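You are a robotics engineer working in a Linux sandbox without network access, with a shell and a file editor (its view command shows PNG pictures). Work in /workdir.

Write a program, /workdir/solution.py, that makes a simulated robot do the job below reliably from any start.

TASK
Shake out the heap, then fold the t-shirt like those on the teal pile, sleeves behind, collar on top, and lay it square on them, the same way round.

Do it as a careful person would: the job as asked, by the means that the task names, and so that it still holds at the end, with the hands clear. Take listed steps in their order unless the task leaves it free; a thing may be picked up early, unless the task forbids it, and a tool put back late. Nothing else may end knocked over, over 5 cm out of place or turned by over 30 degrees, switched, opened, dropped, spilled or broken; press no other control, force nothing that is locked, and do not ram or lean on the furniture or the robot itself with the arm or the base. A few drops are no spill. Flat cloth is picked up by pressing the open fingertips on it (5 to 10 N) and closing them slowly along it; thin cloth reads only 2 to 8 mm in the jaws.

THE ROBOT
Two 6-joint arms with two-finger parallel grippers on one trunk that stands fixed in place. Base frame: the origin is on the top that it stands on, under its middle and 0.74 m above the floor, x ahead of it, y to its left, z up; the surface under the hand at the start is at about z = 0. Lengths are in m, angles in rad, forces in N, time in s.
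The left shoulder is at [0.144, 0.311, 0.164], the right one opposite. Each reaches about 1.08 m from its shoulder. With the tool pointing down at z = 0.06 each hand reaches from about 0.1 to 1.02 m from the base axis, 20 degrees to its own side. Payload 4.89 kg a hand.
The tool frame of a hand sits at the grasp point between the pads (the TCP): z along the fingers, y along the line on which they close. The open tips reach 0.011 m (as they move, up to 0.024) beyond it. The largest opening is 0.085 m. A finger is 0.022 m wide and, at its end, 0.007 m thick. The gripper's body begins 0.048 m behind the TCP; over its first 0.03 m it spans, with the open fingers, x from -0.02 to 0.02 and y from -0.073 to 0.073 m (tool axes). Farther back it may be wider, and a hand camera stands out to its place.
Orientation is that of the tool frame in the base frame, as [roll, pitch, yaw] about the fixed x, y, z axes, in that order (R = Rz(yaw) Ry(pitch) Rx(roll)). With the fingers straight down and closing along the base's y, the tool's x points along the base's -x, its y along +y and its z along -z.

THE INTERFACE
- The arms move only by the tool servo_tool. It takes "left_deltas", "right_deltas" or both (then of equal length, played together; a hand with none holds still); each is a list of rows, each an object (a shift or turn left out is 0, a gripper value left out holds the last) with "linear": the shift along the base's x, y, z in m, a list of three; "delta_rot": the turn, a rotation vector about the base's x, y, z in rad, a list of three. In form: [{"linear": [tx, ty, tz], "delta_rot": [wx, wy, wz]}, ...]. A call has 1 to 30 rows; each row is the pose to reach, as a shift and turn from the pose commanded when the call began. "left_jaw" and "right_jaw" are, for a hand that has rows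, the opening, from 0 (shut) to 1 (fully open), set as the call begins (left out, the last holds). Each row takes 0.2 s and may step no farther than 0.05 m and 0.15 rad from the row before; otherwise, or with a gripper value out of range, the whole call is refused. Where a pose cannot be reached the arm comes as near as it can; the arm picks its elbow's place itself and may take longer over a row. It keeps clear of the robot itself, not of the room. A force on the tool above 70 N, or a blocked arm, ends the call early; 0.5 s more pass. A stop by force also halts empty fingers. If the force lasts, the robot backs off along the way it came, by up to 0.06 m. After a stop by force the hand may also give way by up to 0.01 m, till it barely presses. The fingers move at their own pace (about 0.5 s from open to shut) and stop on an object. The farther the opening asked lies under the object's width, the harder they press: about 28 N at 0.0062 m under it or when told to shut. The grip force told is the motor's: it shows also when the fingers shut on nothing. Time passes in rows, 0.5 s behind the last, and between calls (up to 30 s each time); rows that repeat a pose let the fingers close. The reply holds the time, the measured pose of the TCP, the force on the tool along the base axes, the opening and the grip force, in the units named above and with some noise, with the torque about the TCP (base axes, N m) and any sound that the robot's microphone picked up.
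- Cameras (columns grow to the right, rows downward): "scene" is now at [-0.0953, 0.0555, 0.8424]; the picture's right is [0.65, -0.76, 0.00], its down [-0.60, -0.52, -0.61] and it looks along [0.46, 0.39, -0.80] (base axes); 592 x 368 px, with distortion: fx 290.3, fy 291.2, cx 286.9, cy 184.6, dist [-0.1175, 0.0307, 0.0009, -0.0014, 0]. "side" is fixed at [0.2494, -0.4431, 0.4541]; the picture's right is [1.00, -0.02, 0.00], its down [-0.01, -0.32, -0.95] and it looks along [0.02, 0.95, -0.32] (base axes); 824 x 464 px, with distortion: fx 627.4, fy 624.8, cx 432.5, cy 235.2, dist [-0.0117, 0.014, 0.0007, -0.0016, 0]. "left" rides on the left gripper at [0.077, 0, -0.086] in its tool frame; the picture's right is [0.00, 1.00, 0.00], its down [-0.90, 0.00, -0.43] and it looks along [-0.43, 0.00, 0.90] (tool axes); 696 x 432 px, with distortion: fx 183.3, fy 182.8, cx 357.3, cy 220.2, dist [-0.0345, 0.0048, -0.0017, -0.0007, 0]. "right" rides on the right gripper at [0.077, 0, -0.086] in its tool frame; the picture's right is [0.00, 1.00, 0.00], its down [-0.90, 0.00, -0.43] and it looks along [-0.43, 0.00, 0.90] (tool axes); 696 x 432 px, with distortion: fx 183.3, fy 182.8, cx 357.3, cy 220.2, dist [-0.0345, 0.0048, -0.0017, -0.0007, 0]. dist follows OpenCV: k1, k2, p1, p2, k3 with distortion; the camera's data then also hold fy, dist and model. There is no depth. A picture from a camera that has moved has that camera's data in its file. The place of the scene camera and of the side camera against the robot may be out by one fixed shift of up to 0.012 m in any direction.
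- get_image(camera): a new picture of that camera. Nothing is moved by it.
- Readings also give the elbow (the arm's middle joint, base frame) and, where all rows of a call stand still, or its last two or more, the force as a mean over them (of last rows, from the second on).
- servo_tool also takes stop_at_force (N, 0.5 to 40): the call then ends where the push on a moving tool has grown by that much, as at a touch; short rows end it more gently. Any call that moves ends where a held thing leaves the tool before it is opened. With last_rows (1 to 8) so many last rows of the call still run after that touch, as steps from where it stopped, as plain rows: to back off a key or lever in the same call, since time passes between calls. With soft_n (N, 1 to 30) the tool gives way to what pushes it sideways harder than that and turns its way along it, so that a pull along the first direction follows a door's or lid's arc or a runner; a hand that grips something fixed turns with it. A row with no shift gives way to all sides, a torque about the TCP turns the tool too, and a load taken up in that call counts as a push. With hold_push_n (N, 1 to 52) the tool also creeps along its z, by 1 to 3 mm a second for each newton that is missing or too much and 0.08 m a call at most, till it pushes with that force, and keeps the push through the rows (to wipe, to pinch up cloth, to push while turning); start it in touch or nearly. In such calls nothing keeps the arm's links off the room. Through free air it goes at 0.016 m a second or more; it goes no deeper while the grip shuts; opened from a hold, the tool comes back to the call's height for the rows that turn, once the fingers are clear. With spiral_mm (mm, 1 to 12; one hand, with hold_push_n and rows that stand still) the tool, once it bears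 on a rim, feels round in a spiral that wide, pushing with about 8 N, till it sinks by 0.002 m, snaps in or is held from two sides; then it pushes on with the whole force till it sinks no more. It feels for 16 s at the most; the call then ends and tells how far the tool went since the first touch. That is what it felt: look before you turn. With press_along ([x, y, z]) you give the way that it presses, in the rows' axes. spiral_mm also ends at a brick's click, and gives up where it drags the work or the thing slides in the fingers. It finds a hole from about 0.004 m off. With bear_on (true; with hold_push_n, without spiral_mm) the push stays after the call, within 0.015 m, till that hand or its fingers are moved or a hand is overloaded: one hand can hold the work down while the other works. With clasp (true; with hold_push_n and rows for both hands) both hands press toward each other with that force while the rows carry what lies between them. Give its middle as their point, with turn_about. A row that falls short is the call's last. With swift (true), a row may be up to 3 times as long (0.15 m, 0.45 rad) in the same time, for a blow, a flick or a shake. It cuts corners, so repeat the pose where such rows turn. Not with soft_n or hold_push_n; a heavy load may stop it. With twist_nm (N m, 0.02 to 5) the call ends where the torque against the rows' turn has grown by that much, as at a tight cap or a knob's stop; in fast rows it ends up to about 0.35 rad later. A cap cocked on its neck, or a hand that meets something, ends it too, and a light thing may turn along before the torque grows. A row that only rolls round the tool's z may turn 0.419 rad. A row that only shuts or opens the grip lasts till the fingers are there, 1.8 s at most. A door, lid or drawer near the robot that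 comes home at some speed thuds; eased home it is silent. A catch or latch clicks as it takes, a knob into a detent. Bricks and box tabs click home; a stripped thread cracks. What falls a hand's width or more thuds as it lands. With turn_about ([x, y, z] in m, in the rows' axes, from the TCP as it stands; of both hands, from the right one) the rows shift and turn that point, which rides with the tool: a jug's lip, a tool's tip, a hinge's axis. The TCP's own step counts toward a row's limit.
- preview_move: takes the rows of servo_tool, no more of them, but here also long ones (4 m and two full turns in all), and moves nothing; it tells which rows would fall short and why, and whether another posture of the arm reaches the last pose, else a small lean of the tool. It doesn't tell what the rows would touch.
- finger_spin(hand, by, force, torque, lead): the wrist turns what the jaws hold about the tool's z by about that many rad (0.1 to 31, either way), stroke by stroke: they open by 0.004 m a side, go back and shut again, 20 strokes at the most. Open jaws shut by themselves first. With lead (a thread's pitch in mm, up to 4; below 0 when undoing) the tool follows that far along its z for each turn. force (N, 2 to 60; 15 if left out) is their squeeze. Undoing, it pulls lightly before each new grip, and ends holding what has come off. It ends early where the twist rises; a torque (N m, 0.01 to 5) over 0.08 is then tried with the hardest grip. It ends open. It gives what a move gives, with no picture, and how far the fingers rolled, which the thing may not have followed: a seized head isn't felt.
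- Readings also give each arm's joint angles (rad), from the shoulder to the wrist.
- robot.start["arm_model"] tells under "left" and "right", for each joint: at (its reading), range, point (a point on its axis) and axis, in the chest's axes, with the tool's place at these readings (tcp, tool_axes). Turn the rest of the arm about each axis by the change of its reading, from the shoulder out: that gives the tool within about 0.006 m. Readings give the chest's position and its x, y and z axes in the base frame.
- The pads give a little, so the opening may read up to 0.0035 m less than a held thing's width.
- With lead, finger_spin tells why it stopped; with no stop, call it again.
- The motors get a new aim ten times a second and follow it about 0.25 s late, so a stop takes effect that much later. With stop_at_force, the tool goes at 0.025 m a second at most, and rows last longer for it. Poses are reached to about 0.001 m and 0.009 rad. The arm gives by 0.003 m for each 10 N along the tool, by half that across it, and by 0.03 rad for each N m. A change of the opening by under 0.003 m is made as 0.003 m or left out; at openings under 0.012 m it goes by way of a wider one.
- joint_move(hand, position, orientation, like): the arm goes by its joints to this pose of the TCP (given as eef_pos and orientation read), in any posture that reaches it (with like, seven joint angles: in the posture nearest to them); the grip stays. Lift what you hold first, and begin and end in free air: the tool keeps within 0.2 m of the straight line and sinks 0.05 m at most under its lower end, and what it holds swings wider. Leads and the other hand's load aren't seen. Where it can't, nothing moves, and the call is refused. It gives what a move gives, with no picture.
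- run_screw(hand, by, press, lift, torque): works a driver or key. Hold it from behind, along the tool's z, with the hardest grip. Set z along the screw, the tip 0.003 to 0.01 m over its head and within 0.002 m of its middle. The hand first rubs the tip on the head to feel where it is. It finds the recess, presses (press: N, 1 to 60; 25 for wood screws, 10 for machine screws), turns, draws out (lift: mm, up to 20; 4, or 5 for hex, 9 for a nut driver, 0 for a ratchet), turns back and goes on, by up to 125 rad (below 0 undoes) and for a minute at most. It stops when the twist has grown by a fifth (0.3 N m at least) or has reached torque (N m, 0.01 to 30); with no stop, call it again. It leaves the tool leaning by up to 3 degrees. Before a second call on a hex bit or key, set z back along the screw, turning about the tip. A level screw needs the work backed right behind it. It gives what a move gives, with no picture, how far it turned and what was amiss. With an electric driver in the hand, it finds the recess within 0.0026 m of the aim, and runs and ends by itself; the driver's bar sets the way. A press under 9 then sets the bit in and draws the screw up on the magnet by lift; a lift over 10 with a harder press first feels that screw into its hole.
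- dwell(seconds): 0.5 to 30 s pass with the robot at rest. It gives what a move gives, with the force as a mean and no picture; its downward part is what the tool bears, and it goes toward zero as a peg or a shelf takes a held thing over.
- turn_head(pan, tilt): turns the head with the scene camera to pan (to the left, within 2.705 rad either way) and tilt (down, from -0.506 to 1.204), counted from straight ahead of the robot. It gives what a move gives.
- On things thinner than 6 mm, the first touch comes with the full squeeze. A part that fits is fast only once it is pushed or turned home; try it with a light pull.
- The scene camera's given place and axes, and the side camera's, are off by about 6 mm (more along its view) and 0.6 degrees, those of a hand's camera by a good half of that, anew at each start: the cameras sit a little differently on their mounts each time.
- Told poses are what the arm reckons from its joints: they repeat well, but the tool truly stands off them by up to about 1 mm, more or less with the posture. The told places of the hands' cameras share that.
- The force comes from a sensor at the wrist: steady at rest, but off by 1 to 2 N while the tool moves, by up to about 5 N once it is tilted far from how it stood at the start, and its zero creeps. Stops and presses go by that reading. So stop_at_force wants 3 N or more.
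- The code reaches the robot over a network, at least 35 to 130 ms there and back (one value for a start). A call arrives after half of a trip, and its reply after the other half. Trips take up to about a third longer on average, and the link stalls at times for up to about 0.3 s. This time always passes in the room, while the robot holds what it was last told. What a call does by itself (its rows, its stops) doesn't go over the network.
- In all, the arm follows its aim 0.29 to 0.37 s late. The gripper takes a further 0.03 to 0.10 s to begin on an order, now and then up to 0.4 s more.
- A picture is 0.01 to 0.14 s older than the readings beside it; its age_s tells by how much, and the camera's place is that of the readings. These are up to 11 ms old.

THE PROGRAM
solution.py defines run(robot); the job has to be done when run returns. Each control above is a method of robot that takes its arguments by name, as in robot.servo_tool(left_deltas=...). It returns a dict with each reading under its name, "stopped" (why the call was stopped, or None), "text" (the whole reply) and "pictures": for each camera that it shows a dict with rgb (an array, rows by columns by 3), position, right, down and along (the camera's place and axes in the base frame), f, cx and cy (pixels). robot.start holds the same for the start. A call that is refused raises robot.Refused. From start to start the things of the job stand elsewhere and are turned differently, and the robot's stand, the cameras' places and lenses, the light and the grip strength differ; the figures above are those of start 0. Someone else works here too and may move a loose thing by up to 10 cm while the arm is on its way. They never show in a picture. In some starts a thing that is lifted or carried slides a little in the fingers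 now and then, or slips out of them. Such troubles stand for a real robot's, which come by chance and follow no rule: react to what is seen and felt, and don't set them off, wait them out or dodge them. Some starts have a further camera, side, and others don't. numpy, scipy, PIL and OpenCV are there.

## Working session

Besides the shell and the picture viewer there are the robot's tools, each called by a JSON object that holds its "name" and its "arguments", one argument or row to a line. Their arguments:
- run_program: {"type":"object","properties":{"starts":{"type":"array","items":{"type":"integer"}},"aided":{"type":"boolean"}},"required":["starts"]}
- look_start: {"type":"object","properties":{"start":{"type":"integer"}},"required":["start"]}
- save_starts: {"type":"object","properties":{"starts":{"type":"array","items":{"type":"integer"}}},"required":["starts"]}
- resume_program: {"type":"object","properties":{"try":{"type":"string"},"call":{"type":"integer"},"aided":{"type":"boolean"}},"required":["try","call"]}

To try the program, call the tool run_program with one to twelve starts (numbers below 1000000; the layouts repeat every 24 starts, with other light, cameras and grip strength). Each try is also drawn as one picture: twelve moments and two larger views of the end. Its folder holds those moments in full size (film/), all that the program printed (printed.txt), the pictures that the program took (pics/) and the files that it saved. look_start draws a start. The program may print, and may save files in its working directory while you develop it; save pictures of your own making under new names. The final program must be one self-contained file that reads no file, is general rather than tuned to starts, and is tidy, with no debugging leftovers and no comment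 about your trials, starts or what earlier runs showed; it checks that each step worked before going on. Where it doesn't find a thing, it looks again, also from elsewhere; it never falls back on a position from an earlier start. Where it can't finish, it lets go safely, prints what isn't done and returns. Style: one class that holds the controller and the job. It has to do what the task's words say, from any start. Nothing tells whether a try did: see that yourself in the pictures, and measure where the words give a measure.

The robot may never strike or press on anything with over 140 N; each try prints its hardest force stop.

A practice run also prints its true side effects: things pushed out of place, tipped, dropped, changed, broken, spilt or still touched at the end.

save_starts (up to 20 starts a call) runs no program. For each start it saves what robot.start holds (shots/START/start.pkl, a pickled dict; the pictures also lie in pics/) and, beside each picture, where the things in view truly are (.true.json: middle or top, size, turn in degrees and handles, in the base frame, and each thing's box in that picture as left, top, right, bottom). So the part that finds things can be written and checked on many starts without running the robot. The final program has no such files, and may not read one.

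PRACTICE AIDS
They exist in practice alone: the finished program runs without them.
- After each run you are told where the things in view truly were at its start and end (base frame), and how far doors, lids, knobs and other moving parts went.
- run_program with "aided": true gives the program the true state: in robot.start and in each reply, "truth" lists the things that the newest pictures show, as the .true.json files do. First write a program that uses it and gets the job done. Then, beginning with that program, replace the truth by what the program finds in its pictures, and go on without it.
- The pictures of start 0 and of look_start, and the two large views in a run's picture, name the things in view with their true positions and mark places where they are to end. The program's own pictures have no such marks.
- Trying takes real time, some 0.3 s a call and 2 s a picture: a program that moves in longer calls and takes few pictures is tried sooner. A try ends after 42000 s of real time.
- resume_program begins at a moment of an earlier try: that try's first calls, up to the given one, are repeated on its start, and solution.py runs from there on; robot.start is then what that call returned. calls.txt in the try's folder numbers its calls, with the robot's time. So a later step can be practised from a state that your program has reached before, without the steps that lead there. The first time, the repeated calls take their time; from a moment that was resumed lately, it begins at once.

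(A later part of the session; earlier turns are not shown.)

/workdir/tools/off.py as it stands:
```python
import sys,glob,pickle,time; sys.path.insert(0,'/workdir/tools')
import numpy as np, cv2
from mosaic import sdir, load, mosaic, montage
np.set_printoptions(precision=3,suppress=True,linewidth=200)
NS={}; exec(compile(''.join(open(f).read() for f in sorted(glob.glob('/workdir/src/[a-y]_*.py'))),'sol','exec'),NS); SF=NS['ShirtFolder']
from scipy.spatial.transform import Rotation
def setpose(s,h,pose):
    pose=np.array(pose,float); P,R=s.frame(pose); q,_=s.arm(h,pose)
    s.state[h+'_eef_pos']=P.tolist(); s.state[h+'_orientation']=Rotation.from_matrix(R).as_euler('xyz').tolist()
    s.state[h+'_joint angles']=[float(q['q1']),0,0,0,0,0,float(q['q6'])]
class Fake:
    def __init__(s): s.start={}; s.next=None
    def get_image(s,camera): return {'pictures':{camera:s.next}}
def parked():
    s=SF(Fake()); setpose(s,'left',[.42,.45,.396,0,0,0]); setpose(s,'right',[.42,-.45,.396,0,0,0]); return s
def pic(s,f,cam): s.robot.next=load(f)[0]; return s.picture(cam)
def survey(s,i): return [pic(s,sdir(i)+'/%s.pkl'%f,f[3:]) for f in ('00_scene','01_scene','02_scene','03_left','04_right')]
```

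```bash
cd /workdir && cat src/b_see.py
```

```text
    # ---------------------------------------------------------------- pictures

    @staticmethod
    def project(picture, points):
        """Pixel of each point, and whether it lies in the picture."""
        d = points - picture["position"]
        depth = d @ picture["along"]
        x, y = (d @ picture[k] / np.maximum(depth, 1e-3) for k in ("right", "down"))
        k1, k2, p1, p2, k3 = picture.get("dist", np.zeros(5))
        r2 = x * x + y * y
        radial = 1 + r2 * (k1 + r2 * (k2 + r2 * k3))
        u = picture["f"] * (x * radial + 2 * p1 * x * y + p2 * (r2 + 2 * x * x)) + picture["cx"]
        v = picture.get("fy", picture["f"]) * (y * radial + p1 * (r2 + 2 * y * y) + 2 * p2 * x * y) + picture["cy"]
        rows, columns = picture["rgb"].shape[:2]
        inside = (depth > 0.01) & (r2 < 6) & (u > 1) & (u < columns - 2) & (v > 1) & (v < rows - 2)
        return np.where(inside, u, -1), np.where(inside, v, -1), inside

    @staticmethod
    def remount(picture, error):
        """The picture with its camera shifted and turned a little, in the camera's own axes."""
        axes = np.array([picture[key] for key in ("right", "down", "along")])
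        right, down, along = Rotation.from_rotvec(error[3:]).as_matrix() @ axes
        return dict(picture, position=picture["position"] + error[:3] @ axes, right=right, down=down, along=along)

    def hidden(self, eye, points, spheres, radii):
        """Whether a sphere stands between the eye (..., 3) and each of the points (n, 3)."""
        rays = points - eye[..., None, :]
        rays /= np.linalg.norm(rays, axis=-1, keepdims=True)
        centres = spheres - eye[..., None, :]
        tangent = np.sqrt(np.maximum((centres ** 2).sum(-1) - radii ** 2, 1e-6))
        return (rays @ np.swapaxes(centres, -1, -2) > tangent[..., None, :]).any(-1)

    def screens(self, hand, poses, own_camera):
        """Spheres and radii of an arm as far as it can block a view."""
        spheres, radii = self.arm(hand, poses)[1], self.RADII + 0.012
        radii[2:6] += 0.008
        tcp, rot = self.frame(poses)
        fingers = [tcp + z * rot[..., 2] + y * rot[..., 1] for z in (-0.02, -0.005, 0.008) for y in (-0.048, 0.048)]
        base = [tcp * 0 + [0.06, 0.42 * SIDE[hand], z] for z in (0.02, 0.1, 0.17)]
        keep = np.r_[:23] if own_camera else np.r_[:28]
        if own_camera:
            radii[19:23] = 0.04, 0.04, 0.028, 0.028
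        return (np.concatenate([spheres[..., keep, :], np.stack(fingers + base, -2)], -2),
                np.r_[radii[keep], [0.016] * 6, [0.08] * 3])

    def picture(self, camera):
        picture = dict(self.robot.get_image(camera=camera)["pictures"][camera])
        for key in ("position", "right", "down", "along"):
            picture[key] = np.asarray(picture[key], float)
        parts = [self.screens(hand, self.pose(hand), hand == camera) for hand in HANDS]
        pole = np.linspace([0.03, 0, 0.03], [-0.09, 0, 0.45], 9)
        picture["screens"] = (np.concatenate([parts[0][0], parts[1][0], pole]),
                              np.r_[parts[0][1], parts[1][1], [0.05] * 9])
        return self.remount(picture, self.mounts.get(camera, np.zeros(6)))

    def plan_view(self, picture, centre, reach, z=0.004, cell=CELL):
        """The picture redrawn on a level grid: its points, their colours, and which are in sight."""
        steps = np.arange(-reach, reach, cell)
        grid = np.stack(np.meshgrid(centre[0] + steps, centre[1] + steps, indexing="ij"), -1)
        points = np.concatenate([grid, np.full(grid.shape[:2] + (1,), z)], -1)
        u, v, inside = self.project(picture, points)
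        colours = cv2.remap(picture["rgb"].astype("f4"), u.astype("f4"), v.astype("f4"), cv2.INTER_LINEAR)
        coarse = points[::3, ::3]
        blocked = self.hidden(picture["position"], coarse.reshape(-1, 3), *picture["screens"])
        blocked = np.kron(blocked.reshape(coarse.shape[:2]), np.ones((3, 3), bool))[:len(steps), :len(steps)]
        return grid, colours, inside & ~blocked

    @staticmethod
    def balanced(colours, seen):
        """Colours divided by that of the bare table, which is the commonest pale one."""
        sample = colours[seen]
        pale = sample[(np.ptp(sample, axis=1) < 0.3 * sample.max(1)) & (sample[:, 0] > 0.6 * sample[:, 0].mean())]
        return colours / np.maximum(np.median(pale, 0), 1) if len(pale) else colours / 128

    def teal(self, colours, seen):
        red, green, blue = np.moveaxis(cv2.GaussianBlur(self.balanced(colours, seen), (0, 0), 0.7), -1, 0)
        sure = seen & (green - red > 0.16 * (green + red) + 0.02) & (blue < 1.17 * green)
        if not sure.any():
            return sure
        fringe = seen & ndimage.binary_dilation(sure, iterations=2)
        return sure | (fringe & (green - red > 0.5 * np.median((green - red)[sure])))

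    def find_table(self, pictures):
        """The table's four sides as (outward normal, offset, whether a wall stands on it)."""
        places, slopes, tints = [], [], []
        for picture in pictures:
            grid, colours, seen = self.plan_view(picture, (0.3, 0), 1.2, 0, 0.005)
            logs = cv2.GaussianBlur(np.log(self.balanced(colours, seen) + 0.06), (0, 0), 1.0)
            near_cloth = ndimage.binary_dilation(self.teal(colours, seen), iterations=9)
            seen = ndimage.binary_erosion(seen, iterations=5) & ~near_cloth
            slope = np.stack(np.gradient(logs, axis=(0, 1)), -1)
            places.append(grid[seen])
            slopes.append((slope / (np.linalg.norm(slope, axis=(-1, -2), keepdims=True) + 0.01))[seen])
            tints.append((logs[..., 0] - logs[..., 2])[seen])
        places, slopes, tints = (np.concatenate(x) for x in (places, slopes, tints))

        def edges(heading, keep):
            """Strength of long straight edges square to a heading, by offset in 5 mm steps."""
            bins = np.round(places[keep] @ self.unit(heading) / 0.005).astype(int) + 400
            across = slopes[keep] @ self.unit(heading)
            mean = np.array([np.bincount(bins, across[:, k], 800) for k in range(3)])
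            mean /= np.bincount(bins, minlength=800) + 40
            return np.linalg.norm(mean - ndimage.median_filter(mean, (1, 15)), axis=0)

        def squareness(heading):
            return sum((edges(heading + k * np.pi / 2, np.s_[::3]) ** 2).sum() for k in (0, 1))

        def abreast(k):
            return np.all([places @ normals[k - j] < max(offsets[k - j], 0.2) for j in (1, 3)], 0)

        heading = max(np.radians(np.arange(0, 90, 1.5)), key=squareness)
        heading = max(heading + np.radians(np.arange(-1, 1.1, 0.25)), key=squareness)
        normals = [self.unit(heading + k * np.pi / 2) for k in range(4)]
        offsets = np.full(4, 0.5)
        for k in list(range(4)) * 2:
            strength = edges(heading + k * np.pi / 2, abreast(k))[410:]
            peaks = (strength > max(0.2, 0.45 * strength.max())) & (strength == ndimage.maximum_filter(strength, 5))
            offsets[k] = 0.05 + 0.005 * peaks.argmax() if peaks.any() else 1.0
        sides = []
        for k in range(4):
            beyond = abreast(k) & (abs(places @ normals[k] - offsets[k] - 0.14) < 0.11)
            open_side = beyond.sum() > 200 and np.mean(tints[beyond] > 0.2) > 0.35
            sides.append((normals[k], offsets[k], not open_side))
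        return sides

    def on_table(self, points):
        """How far points lie inside the table's edges."""
        return np.min([offset - points[..., :2] @ normal for normal, offset, _ in self.table], 0)

    def blobs(self, grid, mask, least):
        """The patches of a mask that cover at least that area, largest first."""
        labels, count = ndimage.label(mask)
        areas = np.bincount(labels.ravel())[1:] * (grid[1, 0, 0] - grid[0, 0, 0]) ** 2
        return [labels == k + 1 for k in np.argsort(-areas) if areas[k] >= least]

    @staticmethod
    def hull(mask):
        corners = cv2.convexHull(cv2.findNonZero(mask.astype("u1")))
        return cv2.fillConvexPoly(np.zeros(mask.shape, "u1"), corners, 1) > 0

    def box_round(self, points):
        """The least box round points."""
        heading = np.radians(cv2.minAreaRect((points * 1000).astype("f4"))[2])
        local = points @ self.axes(heading).T
        low, high = local.min(0), local.max(0)
        return {"centre": (low + high) / 2 @ self.axes(heading), "heading": heading, "size": high - low + CELL}

    def fit_box(self, points, heading, span=(0.12, 0.75)):
        """A box round points, lined up with their sides over a span of their length."""
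        for _ in range(3):
            along, across = (points @ self.axes(heading).T).T
            middle, stations = (along.min() + along.max()) / 2, along.min() + np.ptp(along) * np.linspace(*span, 12)
            edges = np.array([np.percentile(across[abs(along - s) < 0.006], (0, 100)) for s in stations])
            slope, offset = np.polyfit(stations - middle, edges.mean(1), 1)
            centre, heading = np.array([middle, offset]) @ self.axes(heading), heading + slope
        return {"centre": centre, "heading": heading, "size": np.array([np.ptp(along), np.ptp(edges, axis=1).mean()])}

    def find_things(self, pictures):
        """Rough places of the pile, which is square and shows its print, and of the heap."""
        votes, looks = 0, 0
        for picture in pictures:
            grid, colours, seen = self.plan_view(picture, (0.3, 0), 1.1, 0.03, 0.005)
            votes, looks = votes + self.teal(colours, seen), looks + seen
        cloth = ndimage.binary_closing((votes > 0.45 * looks) & (self.on_table(grid) > -0.02))
        found = []
        for blob in self.blobs(grid, cloth, 0.003):
            filled = ndimage.binary_fill_holes(blob)
            box = self.box_round(grid[filled])
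            likeness = filled.sum() * 0.005 ** 2 / box["size"].prod() + 2 * (1 - blob.sum() / filled.sum())
            found.append((likeness - 4 * abs(box["size"] - 0.21).max(), box["centre"]))
        found.sort(key=lambda item: -item[0])
        return [centre for _, centre in found]

    def measure_pile(self, picture, centre, top):
        """The pile as a box that heads toward its collar, which lies away from the print."""
        grid, colours, seen = self.plan_view(picture, centre, 0.26, top - 0.005)
        cloth = ndimage.binary_opening(self.teal(colours, seen), iterations=2)
        blobs = self.blobs(grid, cloth, 0.015)
        if not blobs:
            return None
        blob = min(blobs, key=lambda b: np.linalg.norm(grid[b].mean(0) - centre))
        whole = self.hull(blob)
        box = self.box_round(grid[whole])
        printed = ndimage.binary_erosion(whole, iterations=8) & seen & ~cloth
        if printed.sum() < 100 or box["size"].max() > 0.3 or (ndimage.binary_dilation(whole) & ~seen).sum() > 400:
            return None
        away = self.angle(box["centre"] - grid[printed].mean(0))
        heading = away + self.wrap(4 * (box["heading"] - away)) / 4
        return dict(self.fit_box(grid[whole], heading), top=top, picture=picture)

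    def find_print(self, picture, z):
        """The spots of the pile's print, where a picture shows them on a level, and how well, up to 1."""
        def patch(source, spot, reach, level):
            _, colours, seen = self.plan_view(source, spot, reach, level, 0.001)
            return cv2.GaussianBlur(colours[..., 0], (0, 0), 2), seen
        spots = self.pile["centre"] + PRINT_SPOTS @ self.axes(self.pile["heading"])
        found, scores = [], []
        for spot in spots:
            wide, seen = patch(picture, spot, 0.0575, z)
            fit = cv2.matchTemplate(wide, patch(self.pile["picture"], spot, 0.0275, self.pile["top"])[0], cv2.TM_CCOEFF_NORMED)
            fit = cv2.resize(fit, None, fx=5, fy=5, interpolation=cv2.INTER_CUBIC)
            shift = np.unravel_index(fit.argmax(), fit.shape) - (np.array(fit.shape) - 1) / 2
            found.append(spot + 0.0002 * shift)
            scores.append(fit.max() * (seen.mean() > 0.9))
        return spots, np.array(found), np.array(scores)

    def shows_print(self, picture, z, within):
        """Whether a picture shows most of the pile's print on a level, that near to where it was."""
        spots, found, scores = self.find_print(picture, z)
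        return np.sum((scores > 0.65) & (np.linalg.norm(found - spots, axis=1) < within)) >= 3

    def aside(self, picture, shape):
        """How far the top shirt's shoulders lie left of the pile's, by its print and by what juts out of the outline."""
        *places, scores = self.find_print(picture, self.pile["top"] + PACKET)
        spots, found, outline = ((points - self.pile["centre"]) @ self.axes(self.pile["heading"]).T @ [1, 1j]
                                 for points in (*places, shape["points"]))
        good, across = scores > 0.65, outline.imag[abs(outline.real - 0.05) < 0.03]
        if good.sum() < 4:
            return 0.0
        fit = np.linalg.lstsq(np.vander(spots[good], 2), found[good], rcond=None)[0]
        return (np.polyval(fit, 0.07).imag + across.min() + across.max()) / 2

    def fit_mounts(self, views):
        """How the hand cameras truly sit, and the height of the pile, from views (hand, picture) of its print."""
        top, sightings = self.pile["top"], []
        for hand, picture in views:
            spots, found, scores = self.find_print(picture, top)
            pixels = np.array(self.project(picture, np.c_[found, [top] * len(found)])[:2])
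            sightings.append((HANDS.index(hand), picture, pixels, scores > 0.85))
        spread = np.r_[[0.0035, 0.0035, 0.005, 0.006, 0.006, 0.006] * 2, [0.03] * (1 + spots.size)]

        def misfit(x):
            x = x * spread
            points = np.c_[spots + x[13:].reshape(-1, 2), [top + x[12]] * len(spots)]
            errors = [(self.project(self.remount(picture, x[6 * k:6 * k + 6]), points)[:2] - pixels)[:, good].ravel()
                      for k, picture, pixels, good in sightings]
            return np.concatenate([*errors, 0.4 * x / spread])
        fit = optimize.least_squares(misfit, np.zeros(len(spread)), loss="soft_l1", f_scale=0.8)
        if abs(fit.x[:12]).max() > 4 or fit.fun.std() > 1:
            return None
        x = fit.x * spread
        return {"left": x[:6], "right": x[6:12]}, top + x[12]

    @staticmethod
    def shape(grid, mask):
        """The points of a mask, how deep each lies within it, and its area."""
        return {"points": grid[mask], "depth": (ndimage.distance_transform_edt(mask)[mask] - 0.5) * CELL, "area": mask.sum() * CELL ** 2}

    def outline(self, pictures, centre, z):
        """The shirt on the table, later pictures filling in what earlier ones hide:
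        its shape, how much print shows, and where it runs out of sight."""
        cloth = seen = np.False_
        for picture in pictures:
            grid, colours, clear = self.plan_view(picture, centre, 0.42, z)
            clear &= self.on_table(grid) > -0.05
            teal, eye = self.teal(colours, clear), picture["position"]
            for level in np.linspace(0, self.pile["top"], 4):
                teal &= self.to_box(eye[:2] + (grid - eye[:2]) * (eye[2] - level) / (eye[2] - z), self.pile) > 0.008
            cloth, seen = cloth | (teal & ~seen), seen | clear
        blobs = self.blobs(grid, ndimage.binary_opening(cloth), 0.01)
        if not blobs:
            return None
        bridged = cv2.morphologyEx(blobs[0].astype("u1"), cv2.MORPH_CLOSE, cv2.getStructuringElement(cv2.MORPH_ELLIPSE, (13, 13)))
        whole = ndimage.binary_fill_holes(bridged)
        printed = whole & seen & ~cloth
        seen[[0, -1]], seen[:, [0, -1]] = False, False
        return dict(self.shape(grid, whole), print=printed.sum() * CELL ** 2, cut=grid[ndimage.binary_dilation(whole) & ~seen])

    def outermost(self, shape, heading, inset=INSET):
        """The point farthest toward a heading that lies that far within the outline."""
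        inner = shape["points"][shape["depth"] >= inset - CELL / 4]
        reach = inner @ self.unit(heading)
        return inner[reach > reach.max() - 0.0015].mean(0)

    def find_grips(self, shape):
        """Two corners to shake the shirt by, each as its pinch and outward heading, and how it will hang from them.

        In a heap they are the right-angled corners that lie farthest apart. Once it has opened, one of them
        should lie away from where it was last held, and the ends of a straight edge like the hem come first."""
        points, rim = shape["points"][shape["depth"] < 0.05], shape["points"][shape["depth"] < CELL]
        rim = rim[self.crowding(rim, 0.012) == 0]
        distance, span = cdist(rim, points), cdist(rim, rim)
        small, large, wide = ((distance < r).sum(1) * CELL ** 2 / (np.pi * r * r) for r in (0.013, 0.026, 0.05))
        blunt = np.maximum(large - 0.31, 0) + np.maximum(large - small + 0.02, 0)
        score, hems = span - 0.12 * (blunt[:, None] + blunt), np.zeros(span.shape, bool)
        if shape["area"] > 0.045 and self.held:
            free = np.minimum(self.to_segment(rim, *self.held), 0.2)
            tips = (wide < 0.35) & (large <= np.where(span < 0.04, large, 1).min(1))
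            for i, j in np.argwhere(tips[:, None] & tips & (span > 0.7 * WIDTH) & (span < 1.05 * WIDTH)):
                hems[i, j] = cdist(np.linspace(rim[i], rim[j], 12), rim).min(1).max() < 0.02
            score += 1.5 * np.maximum(free[:, None], free) + 0.35 * hems
        pair = np.unravel_index(score.argmax(), score.shape)
        headings = [self.angle(rim[k] - points[distance[k] < 0.026].mean(0)) for k in pair]
        return [(rim[k] - 0.024 * self.unit(a), a) for k, a in zip(pair, headings)], BY_HEM if hems[pair] else BY_CUFFS

    def find_hem(self, shape, expected):
        """The end of an outline that is most like the lower body: its heading, and how like, up to 1."""
        def likeness(heading):
            local = shape["points"] @ self.axes(heading).T
            band = local[local[:, 0] > np.percentile(local[:, 0], 99) - 0.14, 1]
            inside = abs(band - np.median(band)) < WIDTH / 2
            return inside.sum() / (0.143 * WIDTH / CELL ** 2 + (~inside).sum())
        headings = np.arange(-np.pi, np.pi, 0.04)
        scores = np.array([likeness(heading) for heading in headings])
        peaks = scores == ndimage.maximum_filter1d(scores, 15, mode="wrap")
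        best = np.where(peaks, scores + 0.03 * np.maximum(np.cos(headings - expected), 0), -1).argmax()
        return headings[best], scores[best]

    def centre_line(self, shape, heading):
        """The flat shirt's middle, heading and length, from its side edges and the points of its collar."""
        for _ in range(2):
            local = shape["points"] @ self.axes(heading).T
            stations = np.percentile(local[:, 0], 99) - np.arange(0.05, 0.17, 0.02)
            edges = np.array([np.percentile(local[abs(local[:, 0] - s) < 0.005, 1], (0, 100)) for s in stations])
            lower = np.array([stations.mean(), np.median(edges.mean(1))]) @ self.axes(heading)
            heading += np.polyfit(stations, edges.mean(1), 1)[0]
        local = (shape["points"] - lower) @ self.axes(heading).T
        tips = [local[np.where(abs(local[:, 1] - sign * 0.05) < 0.04, 0.2 * sign * local[:, 1] - local[:, 0], -1).argmax()]
                for sign in (1, -1)]
        neck = lower + np.mean(tips, 0) @ self.axes(heading)
        length = np.percentile(local[:, 0], 99.5) - np.mean(tips, 0)[0]
        heading = self.angle(lower - neck)
        return neck + length / 2 * self.unit(heading), heading, length

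    def flatness(self, shape, neck, heading):
        """The area that an outline lacks of the flat shirt's trunk or has beyond the shirt, and its shorter sleeve's reach.

        A full shoulder counts as reach: the sleeve then lies on top, while one beneath rounds the shoulder off."""
        local = (shape["points"] - neck) @ self.axes(heading).T
        cells = np.clip(np.round(local / CELL).astype(int) + 200, 0, 499)
        found, pattern = np.zeros((2, 500, 500), "u1")
        found[cells[:, 0], cells[:, 1]] = 1
        for sign in (1, -1):
            cv2.fillPoly(pattern, [np.round(PATTERN * [1, sign] / CELL + 200).astype("i4")[:, ::-1]], 1)
        steps = (np.arange(500) - 200) * CELL
        trunk = pattern & (abs(steps) < WIDTH / 2) & (steps[:, None] < 0.4)
        lacking = ndimage.binary_erosion(trunk, iterations=8) & ~ndimage.binary_dilation(found)
        beyond = found & ~ndimage.binary_dilation(pattern, iterations=10)
        reach = np.outer([1, -1], local[:, 1]) + np.maximum(0.085 - 0.7 * local[:, 0], 0)
        return (lacking.sum() + beyond.sum()) * CELL ** 2, reach.max(1).min()

    def find_end(self, shape, box):
        """Two pinches side by side at the end of the folded shirt that a box round it heads for."""
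        axes = self.axes(box["heading"])
        local = (shape["points"] - box["centre"]) @ axes.T
        sides = np.array([1, -1]) * np.clip(box["size"][1] / 2 - 0.025, 0.052, 0.065)
        along = np.mean([local[abs(local[:, 1] - side) < 0.004, 0].max() for side in sides]) - INSET
        return box["centre"] + np.c_[[along] * 2, sides] @ axes

    def drift(self, before, after, sign):
        """How much more than DRAG the shirt has slid toward a side between two pictures, as a line over its length."""
        middle, axes = self.shirt[0], self.axes(self.shirt[1]) * [[1], [sign]]
        depths, clear = [], True
        for picture in (before, after):
            grid, colours, seen = self.plan_view(picture, middle, 0.32)
            cloth = self.teal(colours, seen)
            depths.append(ndimage.distance_transform_edt(cloth) - ndimage.distance_transform_edt(~cloth) - cloth + 0.5)
            clear &= ndimage.binary_erosion(seen, iterations=10)
        local = (grid - middle) @ axes.T
        rim = clear & (abs(depths[0]) < 1) & (abs(local + [0, 0.05]) < [0.25, 0.13]).all(-1) & (self.to_box(grid, self.pile) > 0.04)

        def misfit(x):
            shift = np.c_[[x[2]] * rim.sum(), DRAG / CELL + x[1] + x[0] * local[rim][:, 0] / 0.2] @ axes
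            return np.r_[ndimage.map_coordinates(depths[1], (np.argwhere(rim) + shift).T, order=1), [1.5, 1, 1] * x]
        return optimize.least_squares(misfit, np.zeros(3), loss="soft_l1").x[:2] * CELL / [0.2, 1]

    def fold_edge(self, shape, middle, heading, stations):
        """How far the left edge of a shape lies from a centre line, at stations along that line."""
        local = (shape["points"] - middle) @ self.axes(heading).T
        along = np.linspace(local[:, 0].min() + 0.08, local[:, 0].max() - 0.06, 12)
        edge = [local[abs(local[:, 0] - s) < 0.005, 1].max() for s in along]
        return np.polyval(tuple(stats.siegelslopes(edge, along)), stations)
```

```bash
cd /workdir && grep -v "^    " runs/042_start1167/log.txt | cut -c1-260 | head -120; ls runs/042_start1167/*.st; ls tools; cat tools/lim.py; cat tools/mk.sh; cat tools/ed.py
```

```text
STEP survey 0.0 ()
BOX survey [0.28 0.04] -1.944 [0.22  0.179]
MOUNTS ({'left': array([-0.197, -1.679,  1.202, -2.204, -1.54 ,  0.96 ]), 'right': array([ 0.94 , -2.325,  7.305, -0.073, -2.049,  4.055])}, np.float64(0.036139693065091245)) [array([0.997, 0.998, 0.999, 1.   , 0.998], dtype=float32), array([0.994, 0.983, 0.  
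BOX survey [0.28  0.038] -1.940 [0.218 0.177]
PLACE [ 0.5 -0.3] -1.57 cpu 350
DONE survey 26.6 [array([0.28 , 0.038]), np.float64(-1.9404131499146122), array([0.218, 0.177]), np.float64(0.036139693065091245)]
STEP take_off 26.6 ()
DONE take_off 26.6 
STEP fold_side 26.6 (1,)
STEP spread_out 26.6 ()
HEM [1.258 0.616] print 0.0001 cut 0.00 area 0.029 length 0.165
GRIPS None (0.39, 0.34)
STEP shake_out 58.8 
STAGE [ 0.5  -0.28] 1.31 cpu 6
PLAN shake_out cost 1.0 apart 0.024
PLAN   left slack 0.021 [ 0.427 -0.305  0.002 -2.664 -0.028  0.053] [ 0.273 -0.374  0.04  -2.439  0.258  0.343] spin 13 leans 0.06 0.43
PLAN   right slack 0.021 [ 0.603 -0.398  0.005  1.07  -0.067 -0.248] [ 0.65  -0.475  0.04   1.296  0.058 -0.016] spin 13 leans 0.26 0.06
PINCH shake_out [0.0045, 0.0064]
DONE shake_out 97.7 
HEM [1.418 0.979] print 0.0021 cut 0.00 area 0.097 length 0.327
STEP turn_over 99.9 
PLAN turn_over cost 1.5 apart 0.022
PLAN   left slack 0.013 [ 0.395 -0.186 -0.002 -0.159  0.009  0.059] [ 0.362 -0.47   0.012 -0.     0.     0.48 ] spin 9 leans 0.06 0.48
PLAN   right slack 0.012 [ 0.664 -0.229 -0.002 -0.159  0.009  0.059] [ 0.638 -0.47   0.012 -0.     0.     0.06 ] spin 9 leans 0.06 0.06
PINCH turn_over [0.0072, 0.0064]
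DONE turn_over 130.3 
HEM [-1.542  1.002] print 0.0001 cut 0.00 area 0.146 length 0.441
FLAT (array([ 0.493, -0.336]), np.float64(-1.5428469823015107), np.float64(0.43430871516653735))
AMISS (np.float64(0.0), np.float64(0.23769211947578697))
FLAT (array([ 0.493, -0.336]), np.float64(-1.5428469823015107), np.float64(0.43430871516653735))
DONE spread_out 132.4 
PLAN fold_side cost 0.4 apart 0.059
PLAN   left slack 0.022 [ 0.707 -0.237  0.001 -1.543  0.053  0.252] [ 0.494 -0.243  0.015 -1.543 -0.54  -0.015] spin 0 leans 0.26 0.54
PLAN   right slack 0.044 [ 0.637 -0.53  -0.002 -1.543  0.06   0.002] [ 0.549 -0.532  0.015 -1.543 -0.54  -0.015] spin 0 leans 0.06 0.54
PINCH fold_side [0.0048, 0.0061]
DRIFT 1 [0.016 0.019] (array([ 0.493, -0.336]), np.float64(-1.5428469823015107))
DONE fold_side 153.3 
STEP fold_side 153.3 (-1,)
SIZE fold_side [0.439 0.325]
PLAN fold_side cost 0.8 apart 0.006
PLAN   left slack 0.043 [ 0.289 -0.241  0.001 -1.543 -0.067  0.248] [ 0.5   -0.235  0.015 -1.543  0.54   0.215] spin 0 leans 0.26 0.58
PLAN   right slack 0.025 [ 0.382 -0.538 -0.001 -1.543 -0.063  0.123] [ 0.462 -0.536  0.015 -1.543  0.54   0.015] spin 0 leans 0.14 0.54
PINCH fold_side [0.0048, 0.0048]
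DRIFT -1 [0.018 0.02 ] (array([ 0.493, -0.336]), np.float64(-1.5428469823015107))
DONE fold_side 173.4 
STEP halve 173.4 ()
BOX halve [ 0.492 -0.349] -1.554 [0.436 0.166]
SIZE halve [0.436 0.175]
PLAN halve cost 30.5 apart 0.009
PLAN   left slack -0.027 [ 0.437 -0.549  0.005 -0.483 -0.544  0.308] [ 0.432 -0.213  0.03  -0.483 -0.236  0.447] spin 0 leans 0.63 0.51
PLAN   right slack 0.061 [ 0.553 -0.547 -0.001  0.017  0.126 -0.058] [ 0.548 -0.211  0.03   0.017  0.413  0.44 ] spin 0 leans 0.14 0.60
FAIL halve 200.4 the hands found no way to their goals
STEP let_go 200.4 ()
DONE let_go 202.1 
STEP halve 202.1 ()
BOX halve [ 0.492 -0.35 ] -1.553 [0.442 0.169]
SIZE halve [0.442 0.18 ]
PLAN halve cost 31.1 apart 0.007
PLAN   left slack -0.028 [ 0.436 -0.55   0.005 -0.483 -0.544  0.308] [ 0.43  -0.208  0.03  -0.483 -0.237  0.447] spin 0 leans 0.63 0.51
PLAN   right slack 0.061 [ 0.555 -0.548 -0.001  0.017  0.126 -0.058] [ 0.549 -0.206  0.03   0.017  0.412  0.44 ] spin 0 leans 0.14 0.60
FAIL halve 227.0 the hands found no way to their goals
STEP let_go 227.0 ()
DONE let_go 228.7 
STEP take_off 228.7 ()
DONE take_off 228.7 
STEP fold_side 228.7 (1,)
STEP spread_out 228.7 ()
HEM [-0.022  0.733] print 0.0000 cut 0.00 area 0.073 length 0.183
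GRIPS None (0.39, 0.34)
STEP shake_out 231.0 
STAGE [ 0.5  -0.24] 2.09 cpu 9
PLAN shake_out cost 3.3 apart 0.033
PLAN   left slack 0.035 [ 0.443 -0.153  0.002  0.229 -0.014  0.058] [ 0.744 -0.272  0.04  -1.09  -0.244  0.325] spin -76 leans 0.06 0.41
PLAN   right slack 0.024 [ 0.553 -0.55   0.002 -0.959  0.049  0.034] [ 0.406 -0.467  0.04  -2.278  0.187  0.102] spin -76 leans 0.06 0.21
PINCH shake_out [0.0051, 0.0067]
DONE shake_out 280.2 
HEM [1.698 0.744] print 0.0000 cut 0.00 area 0.056 length 0.201
GRIPS None (0.39, 0.34)
STEP shake_out 285.1 
STAGE [ 0.5  -0.28] 1.31 cpu 5
PLAN shake_out cost 1.1 apart 0.025
PLAN   left slack 0.043 [ 0.406 -0.307  0.003 -2.197  0.025  0.136] [ 0.273 -0.374  0.04  -2.519  0.262  0.346] spin -18 leans 0.14 0.43
PLAN   right slack 0.065 [ 0.767 -0.285  0.003  0.533 -0.077 -0.115] [ 0.65  -0.475  0.04   0.211  0.013 -0.059] spin -18 leans 0.14 0.06
PINCH shake_out [0.0048, 0.0064]
DONE shake_out 323.5 
HEM [1.258 0.768] print 0.0014 cut 0.00 area 0.094 length 0.274
GRIPS None (0.27, 0.44)
STEP shake_out 327.1 
STAGE [ 0.47 -0.29] 1.18 cpu 29
PLAN shake_out cost 6.5 apart 0.023
PLAN   left slack 0.016 [ 0.387 -0.196  0.002 -1.245 -0.057 -0.019] [ 0.521 -0.521  0.04  -2.654 -0.028  0.733] spin -81 leans 0.06 0.73
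PLAN   right slack 0.010 [ 0.275 -0.377  0.006 -0.531  0.293 -0.242] [ 0.271 -0.417  0.04  -1.94   0.241 -0.275] spin -81 leans 0.38 0.37
PINCH shake_out [0.0045, 0.0077]
DONE shake_out 390.6 
HEM [1.018 0.874] print 0.0001 cut 0.00 area 0.089 length 0.373
GRIPS None (0.39, 0.34)
STEP shake_out 393.6 
STAGE [ 0.5  -0.28] 1.31 cpu 6
PLAN shake_out cost 2.6 apart 0.016
PLAN   left slack 0.042 [ 0.268 -0.444  0.007 -1.763  0.036  0.502] [ 0.273 -0.374  0.04  -2.389  0.256  0.341] spin -36 leans 0.50 0.43
PLAN   right slack 0.023 [ 0.627 -0.307  0.003  0.494 -0.082 -0.112] [ 0.65  -0.475  0.04  -0.131 -0.008 -0.059] spin -36 leans 0.14 0.06
PINCH shake_out [0.0072, 0.004]
DONE shake_out 436.0 
HEM [1.178 0.85 ] print 0.0001 cut 0.00 area 0.095 length 0.296
GRIPS None (0.39, 0.34)
STEP shake_out 439.9 
STAGE [ 0.5  -0.28] 1.31 cpu 4
PLAN shake_out cost 1.0 apart 0.027
PLAN   left slack 0.035 [ 0.374 -0.16   0.002  0.495 -0.028  0.053] [ 0.273 -0.374  0.04   1.1    0.244  0.324] spin 35 leans 0.06 0.41
PLAN   right slack 0.056 [ 0.657 -0.494  0.002  0.503  0.029 -0.053] [ 0.65  -0.475  0.04   1.109  0.054 -0.027] spin 35 leans 0.06 0.06
PINCH shake_out [0.0061, 0.0045]
DONE shake_out 480.2 
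HEM [1.258 0.971] print 0.0001 cut 0.00 area 0.100 length 0.310
STEP turn_over 482.3 
PLAN turn_over cost 1.4 apart 0.029
PLAN   left slack 0.011 [ 0.389 -0.154 -0.002 -0.302  0.018  0.057] [ 0.369 -0.47   0.012 -0.     0.     0.48 ] spin 17 leans 0.06 0.48
PLAN   right slack 0.016 [ 0.636 -0.231 -0.002 -0.302  0.018  0.057] [ 0.631 -0.47   0.012 -0.     0.     0.06 ] spin 17 leans 0.06 0.06
PINCH turn_over [0.0048, 0.004]
DONE turn_over 507.1 
HEM [-1.462  0.992] print 0.0001 cut 0.00 area 0.126 length 0.420
runs/042_start1167/state_000.st
runs/042_start1167/state_026.st
runs/042_start1167/state_058.st
runs/042_start1167/state_099.st
runs/042_start1167/state_153.st
runs/042_start1167/state_173.st
runs/042_start1167/state_200.st
runs/042_start1167/state_202.st
runs/042_start1167/state_227.st
runs/042_start1167/state_228.st
runs/042_start1167/state_231.st
runs/042_start1167/state_285.st
runs/042_start1167/state_327.st
runs/042_start1167/state_393.st
runs/042_start1167/state_439.st
runs/042_start1167/state_482.st
al.py
allplans.sh
base.py
br.py
bundle.py
calib.py
calib2.py
calib3.py
cam.py
close.py
down.py
e1.py
e25.py
e25b.py
ed.py
exp1.py
exp2.py
exp3.py
exp_head.py
fin.py
grid.py
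hang.py
hemtest.py
hs.py
hs2.py
kin.py
last.sh
layouts.pkl
leans.py
lim.py
lim2.py
mk.sh
mkset.py
mock.py
mont.py
mosaic.py
off.py
ov.py
places.py
plans.py
posture.py
py
res.py
seq.py
set.pkl
show.py
sides.py
sleeves.py
stackplan.py
t1.py
tables.pkl
tr.py
truth.py
v.py
zoom.py
from off import *
import inspect,textwrap,re
L=pickle.load(open('/workdir/tools/layouts.pkl','rb')); s=parked()
src=open('/workdir/src/a_model.py').read(); i=src.index('    def slack'); j=src.index('    def apart'); G={}; exec(src[:src.index('class ')],G)
exec(textwrap.dedent(src[i:j]).replace('np.min(limits, 0), s','np.array(limits), s, q'),G); lim=G['slack']; s.table=None; s.pile=None
names='q1 q2 q3 q5 q6 radius stretch base h-sh h-up w-up pole foot floor hang'.split()
if __name__=='__main__':
  for z in (0.184,0.14,0.123,0.1,0.08,0.057,0.036):
    l,sp,q=lim(s,'left',np.array([0.005,0.21,z,-3.229,0.153,-0.015])); print(z,{n:round(float(x),3) for n,x in zip(names,l) if x<0.04},{k:round(float(v),2) for k,v in q.items()})
export OMP_NUM_THREADS=1 OPENBLAS_NUM_THREADS=1; cd /workdir
a=(); b=(); i=0; for s in "$@"; do if ((i++%2)); then a+=($s); else b+=($s); fi; done
tools/py tools/mock.py ${a[@]} & tools/py tools/mock.py ${b[@]}; wait
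for s in "$@"; do echo == $s $(grep -E "PLACE" /tmp/mock_start$s/log.txt | sed 's/np.float64//;s/array//')  $(grep -E "PLAN [a-z]" /tmp/mock_start$s/log.txt | awk '{print $4}');  grep -E "NEG|FAIL" /tmp/mock_start$s/log.txt | cut -c1-200; done
def sub(f,a,b):
    f='/workdir/src/'+f; t=open(f).read(); assert t.count(a)==1,(f,a,t.count(a)); open(f,'w').write(t.replace(a,b))
def cut(f,start,end,new):
    f='/workdir/src/'+f; t=open(f).read(); i=t.index(start); j=t.index(end,i) if end else len(t); open(f,'w').write(t[:i]+new+t[j:])
```

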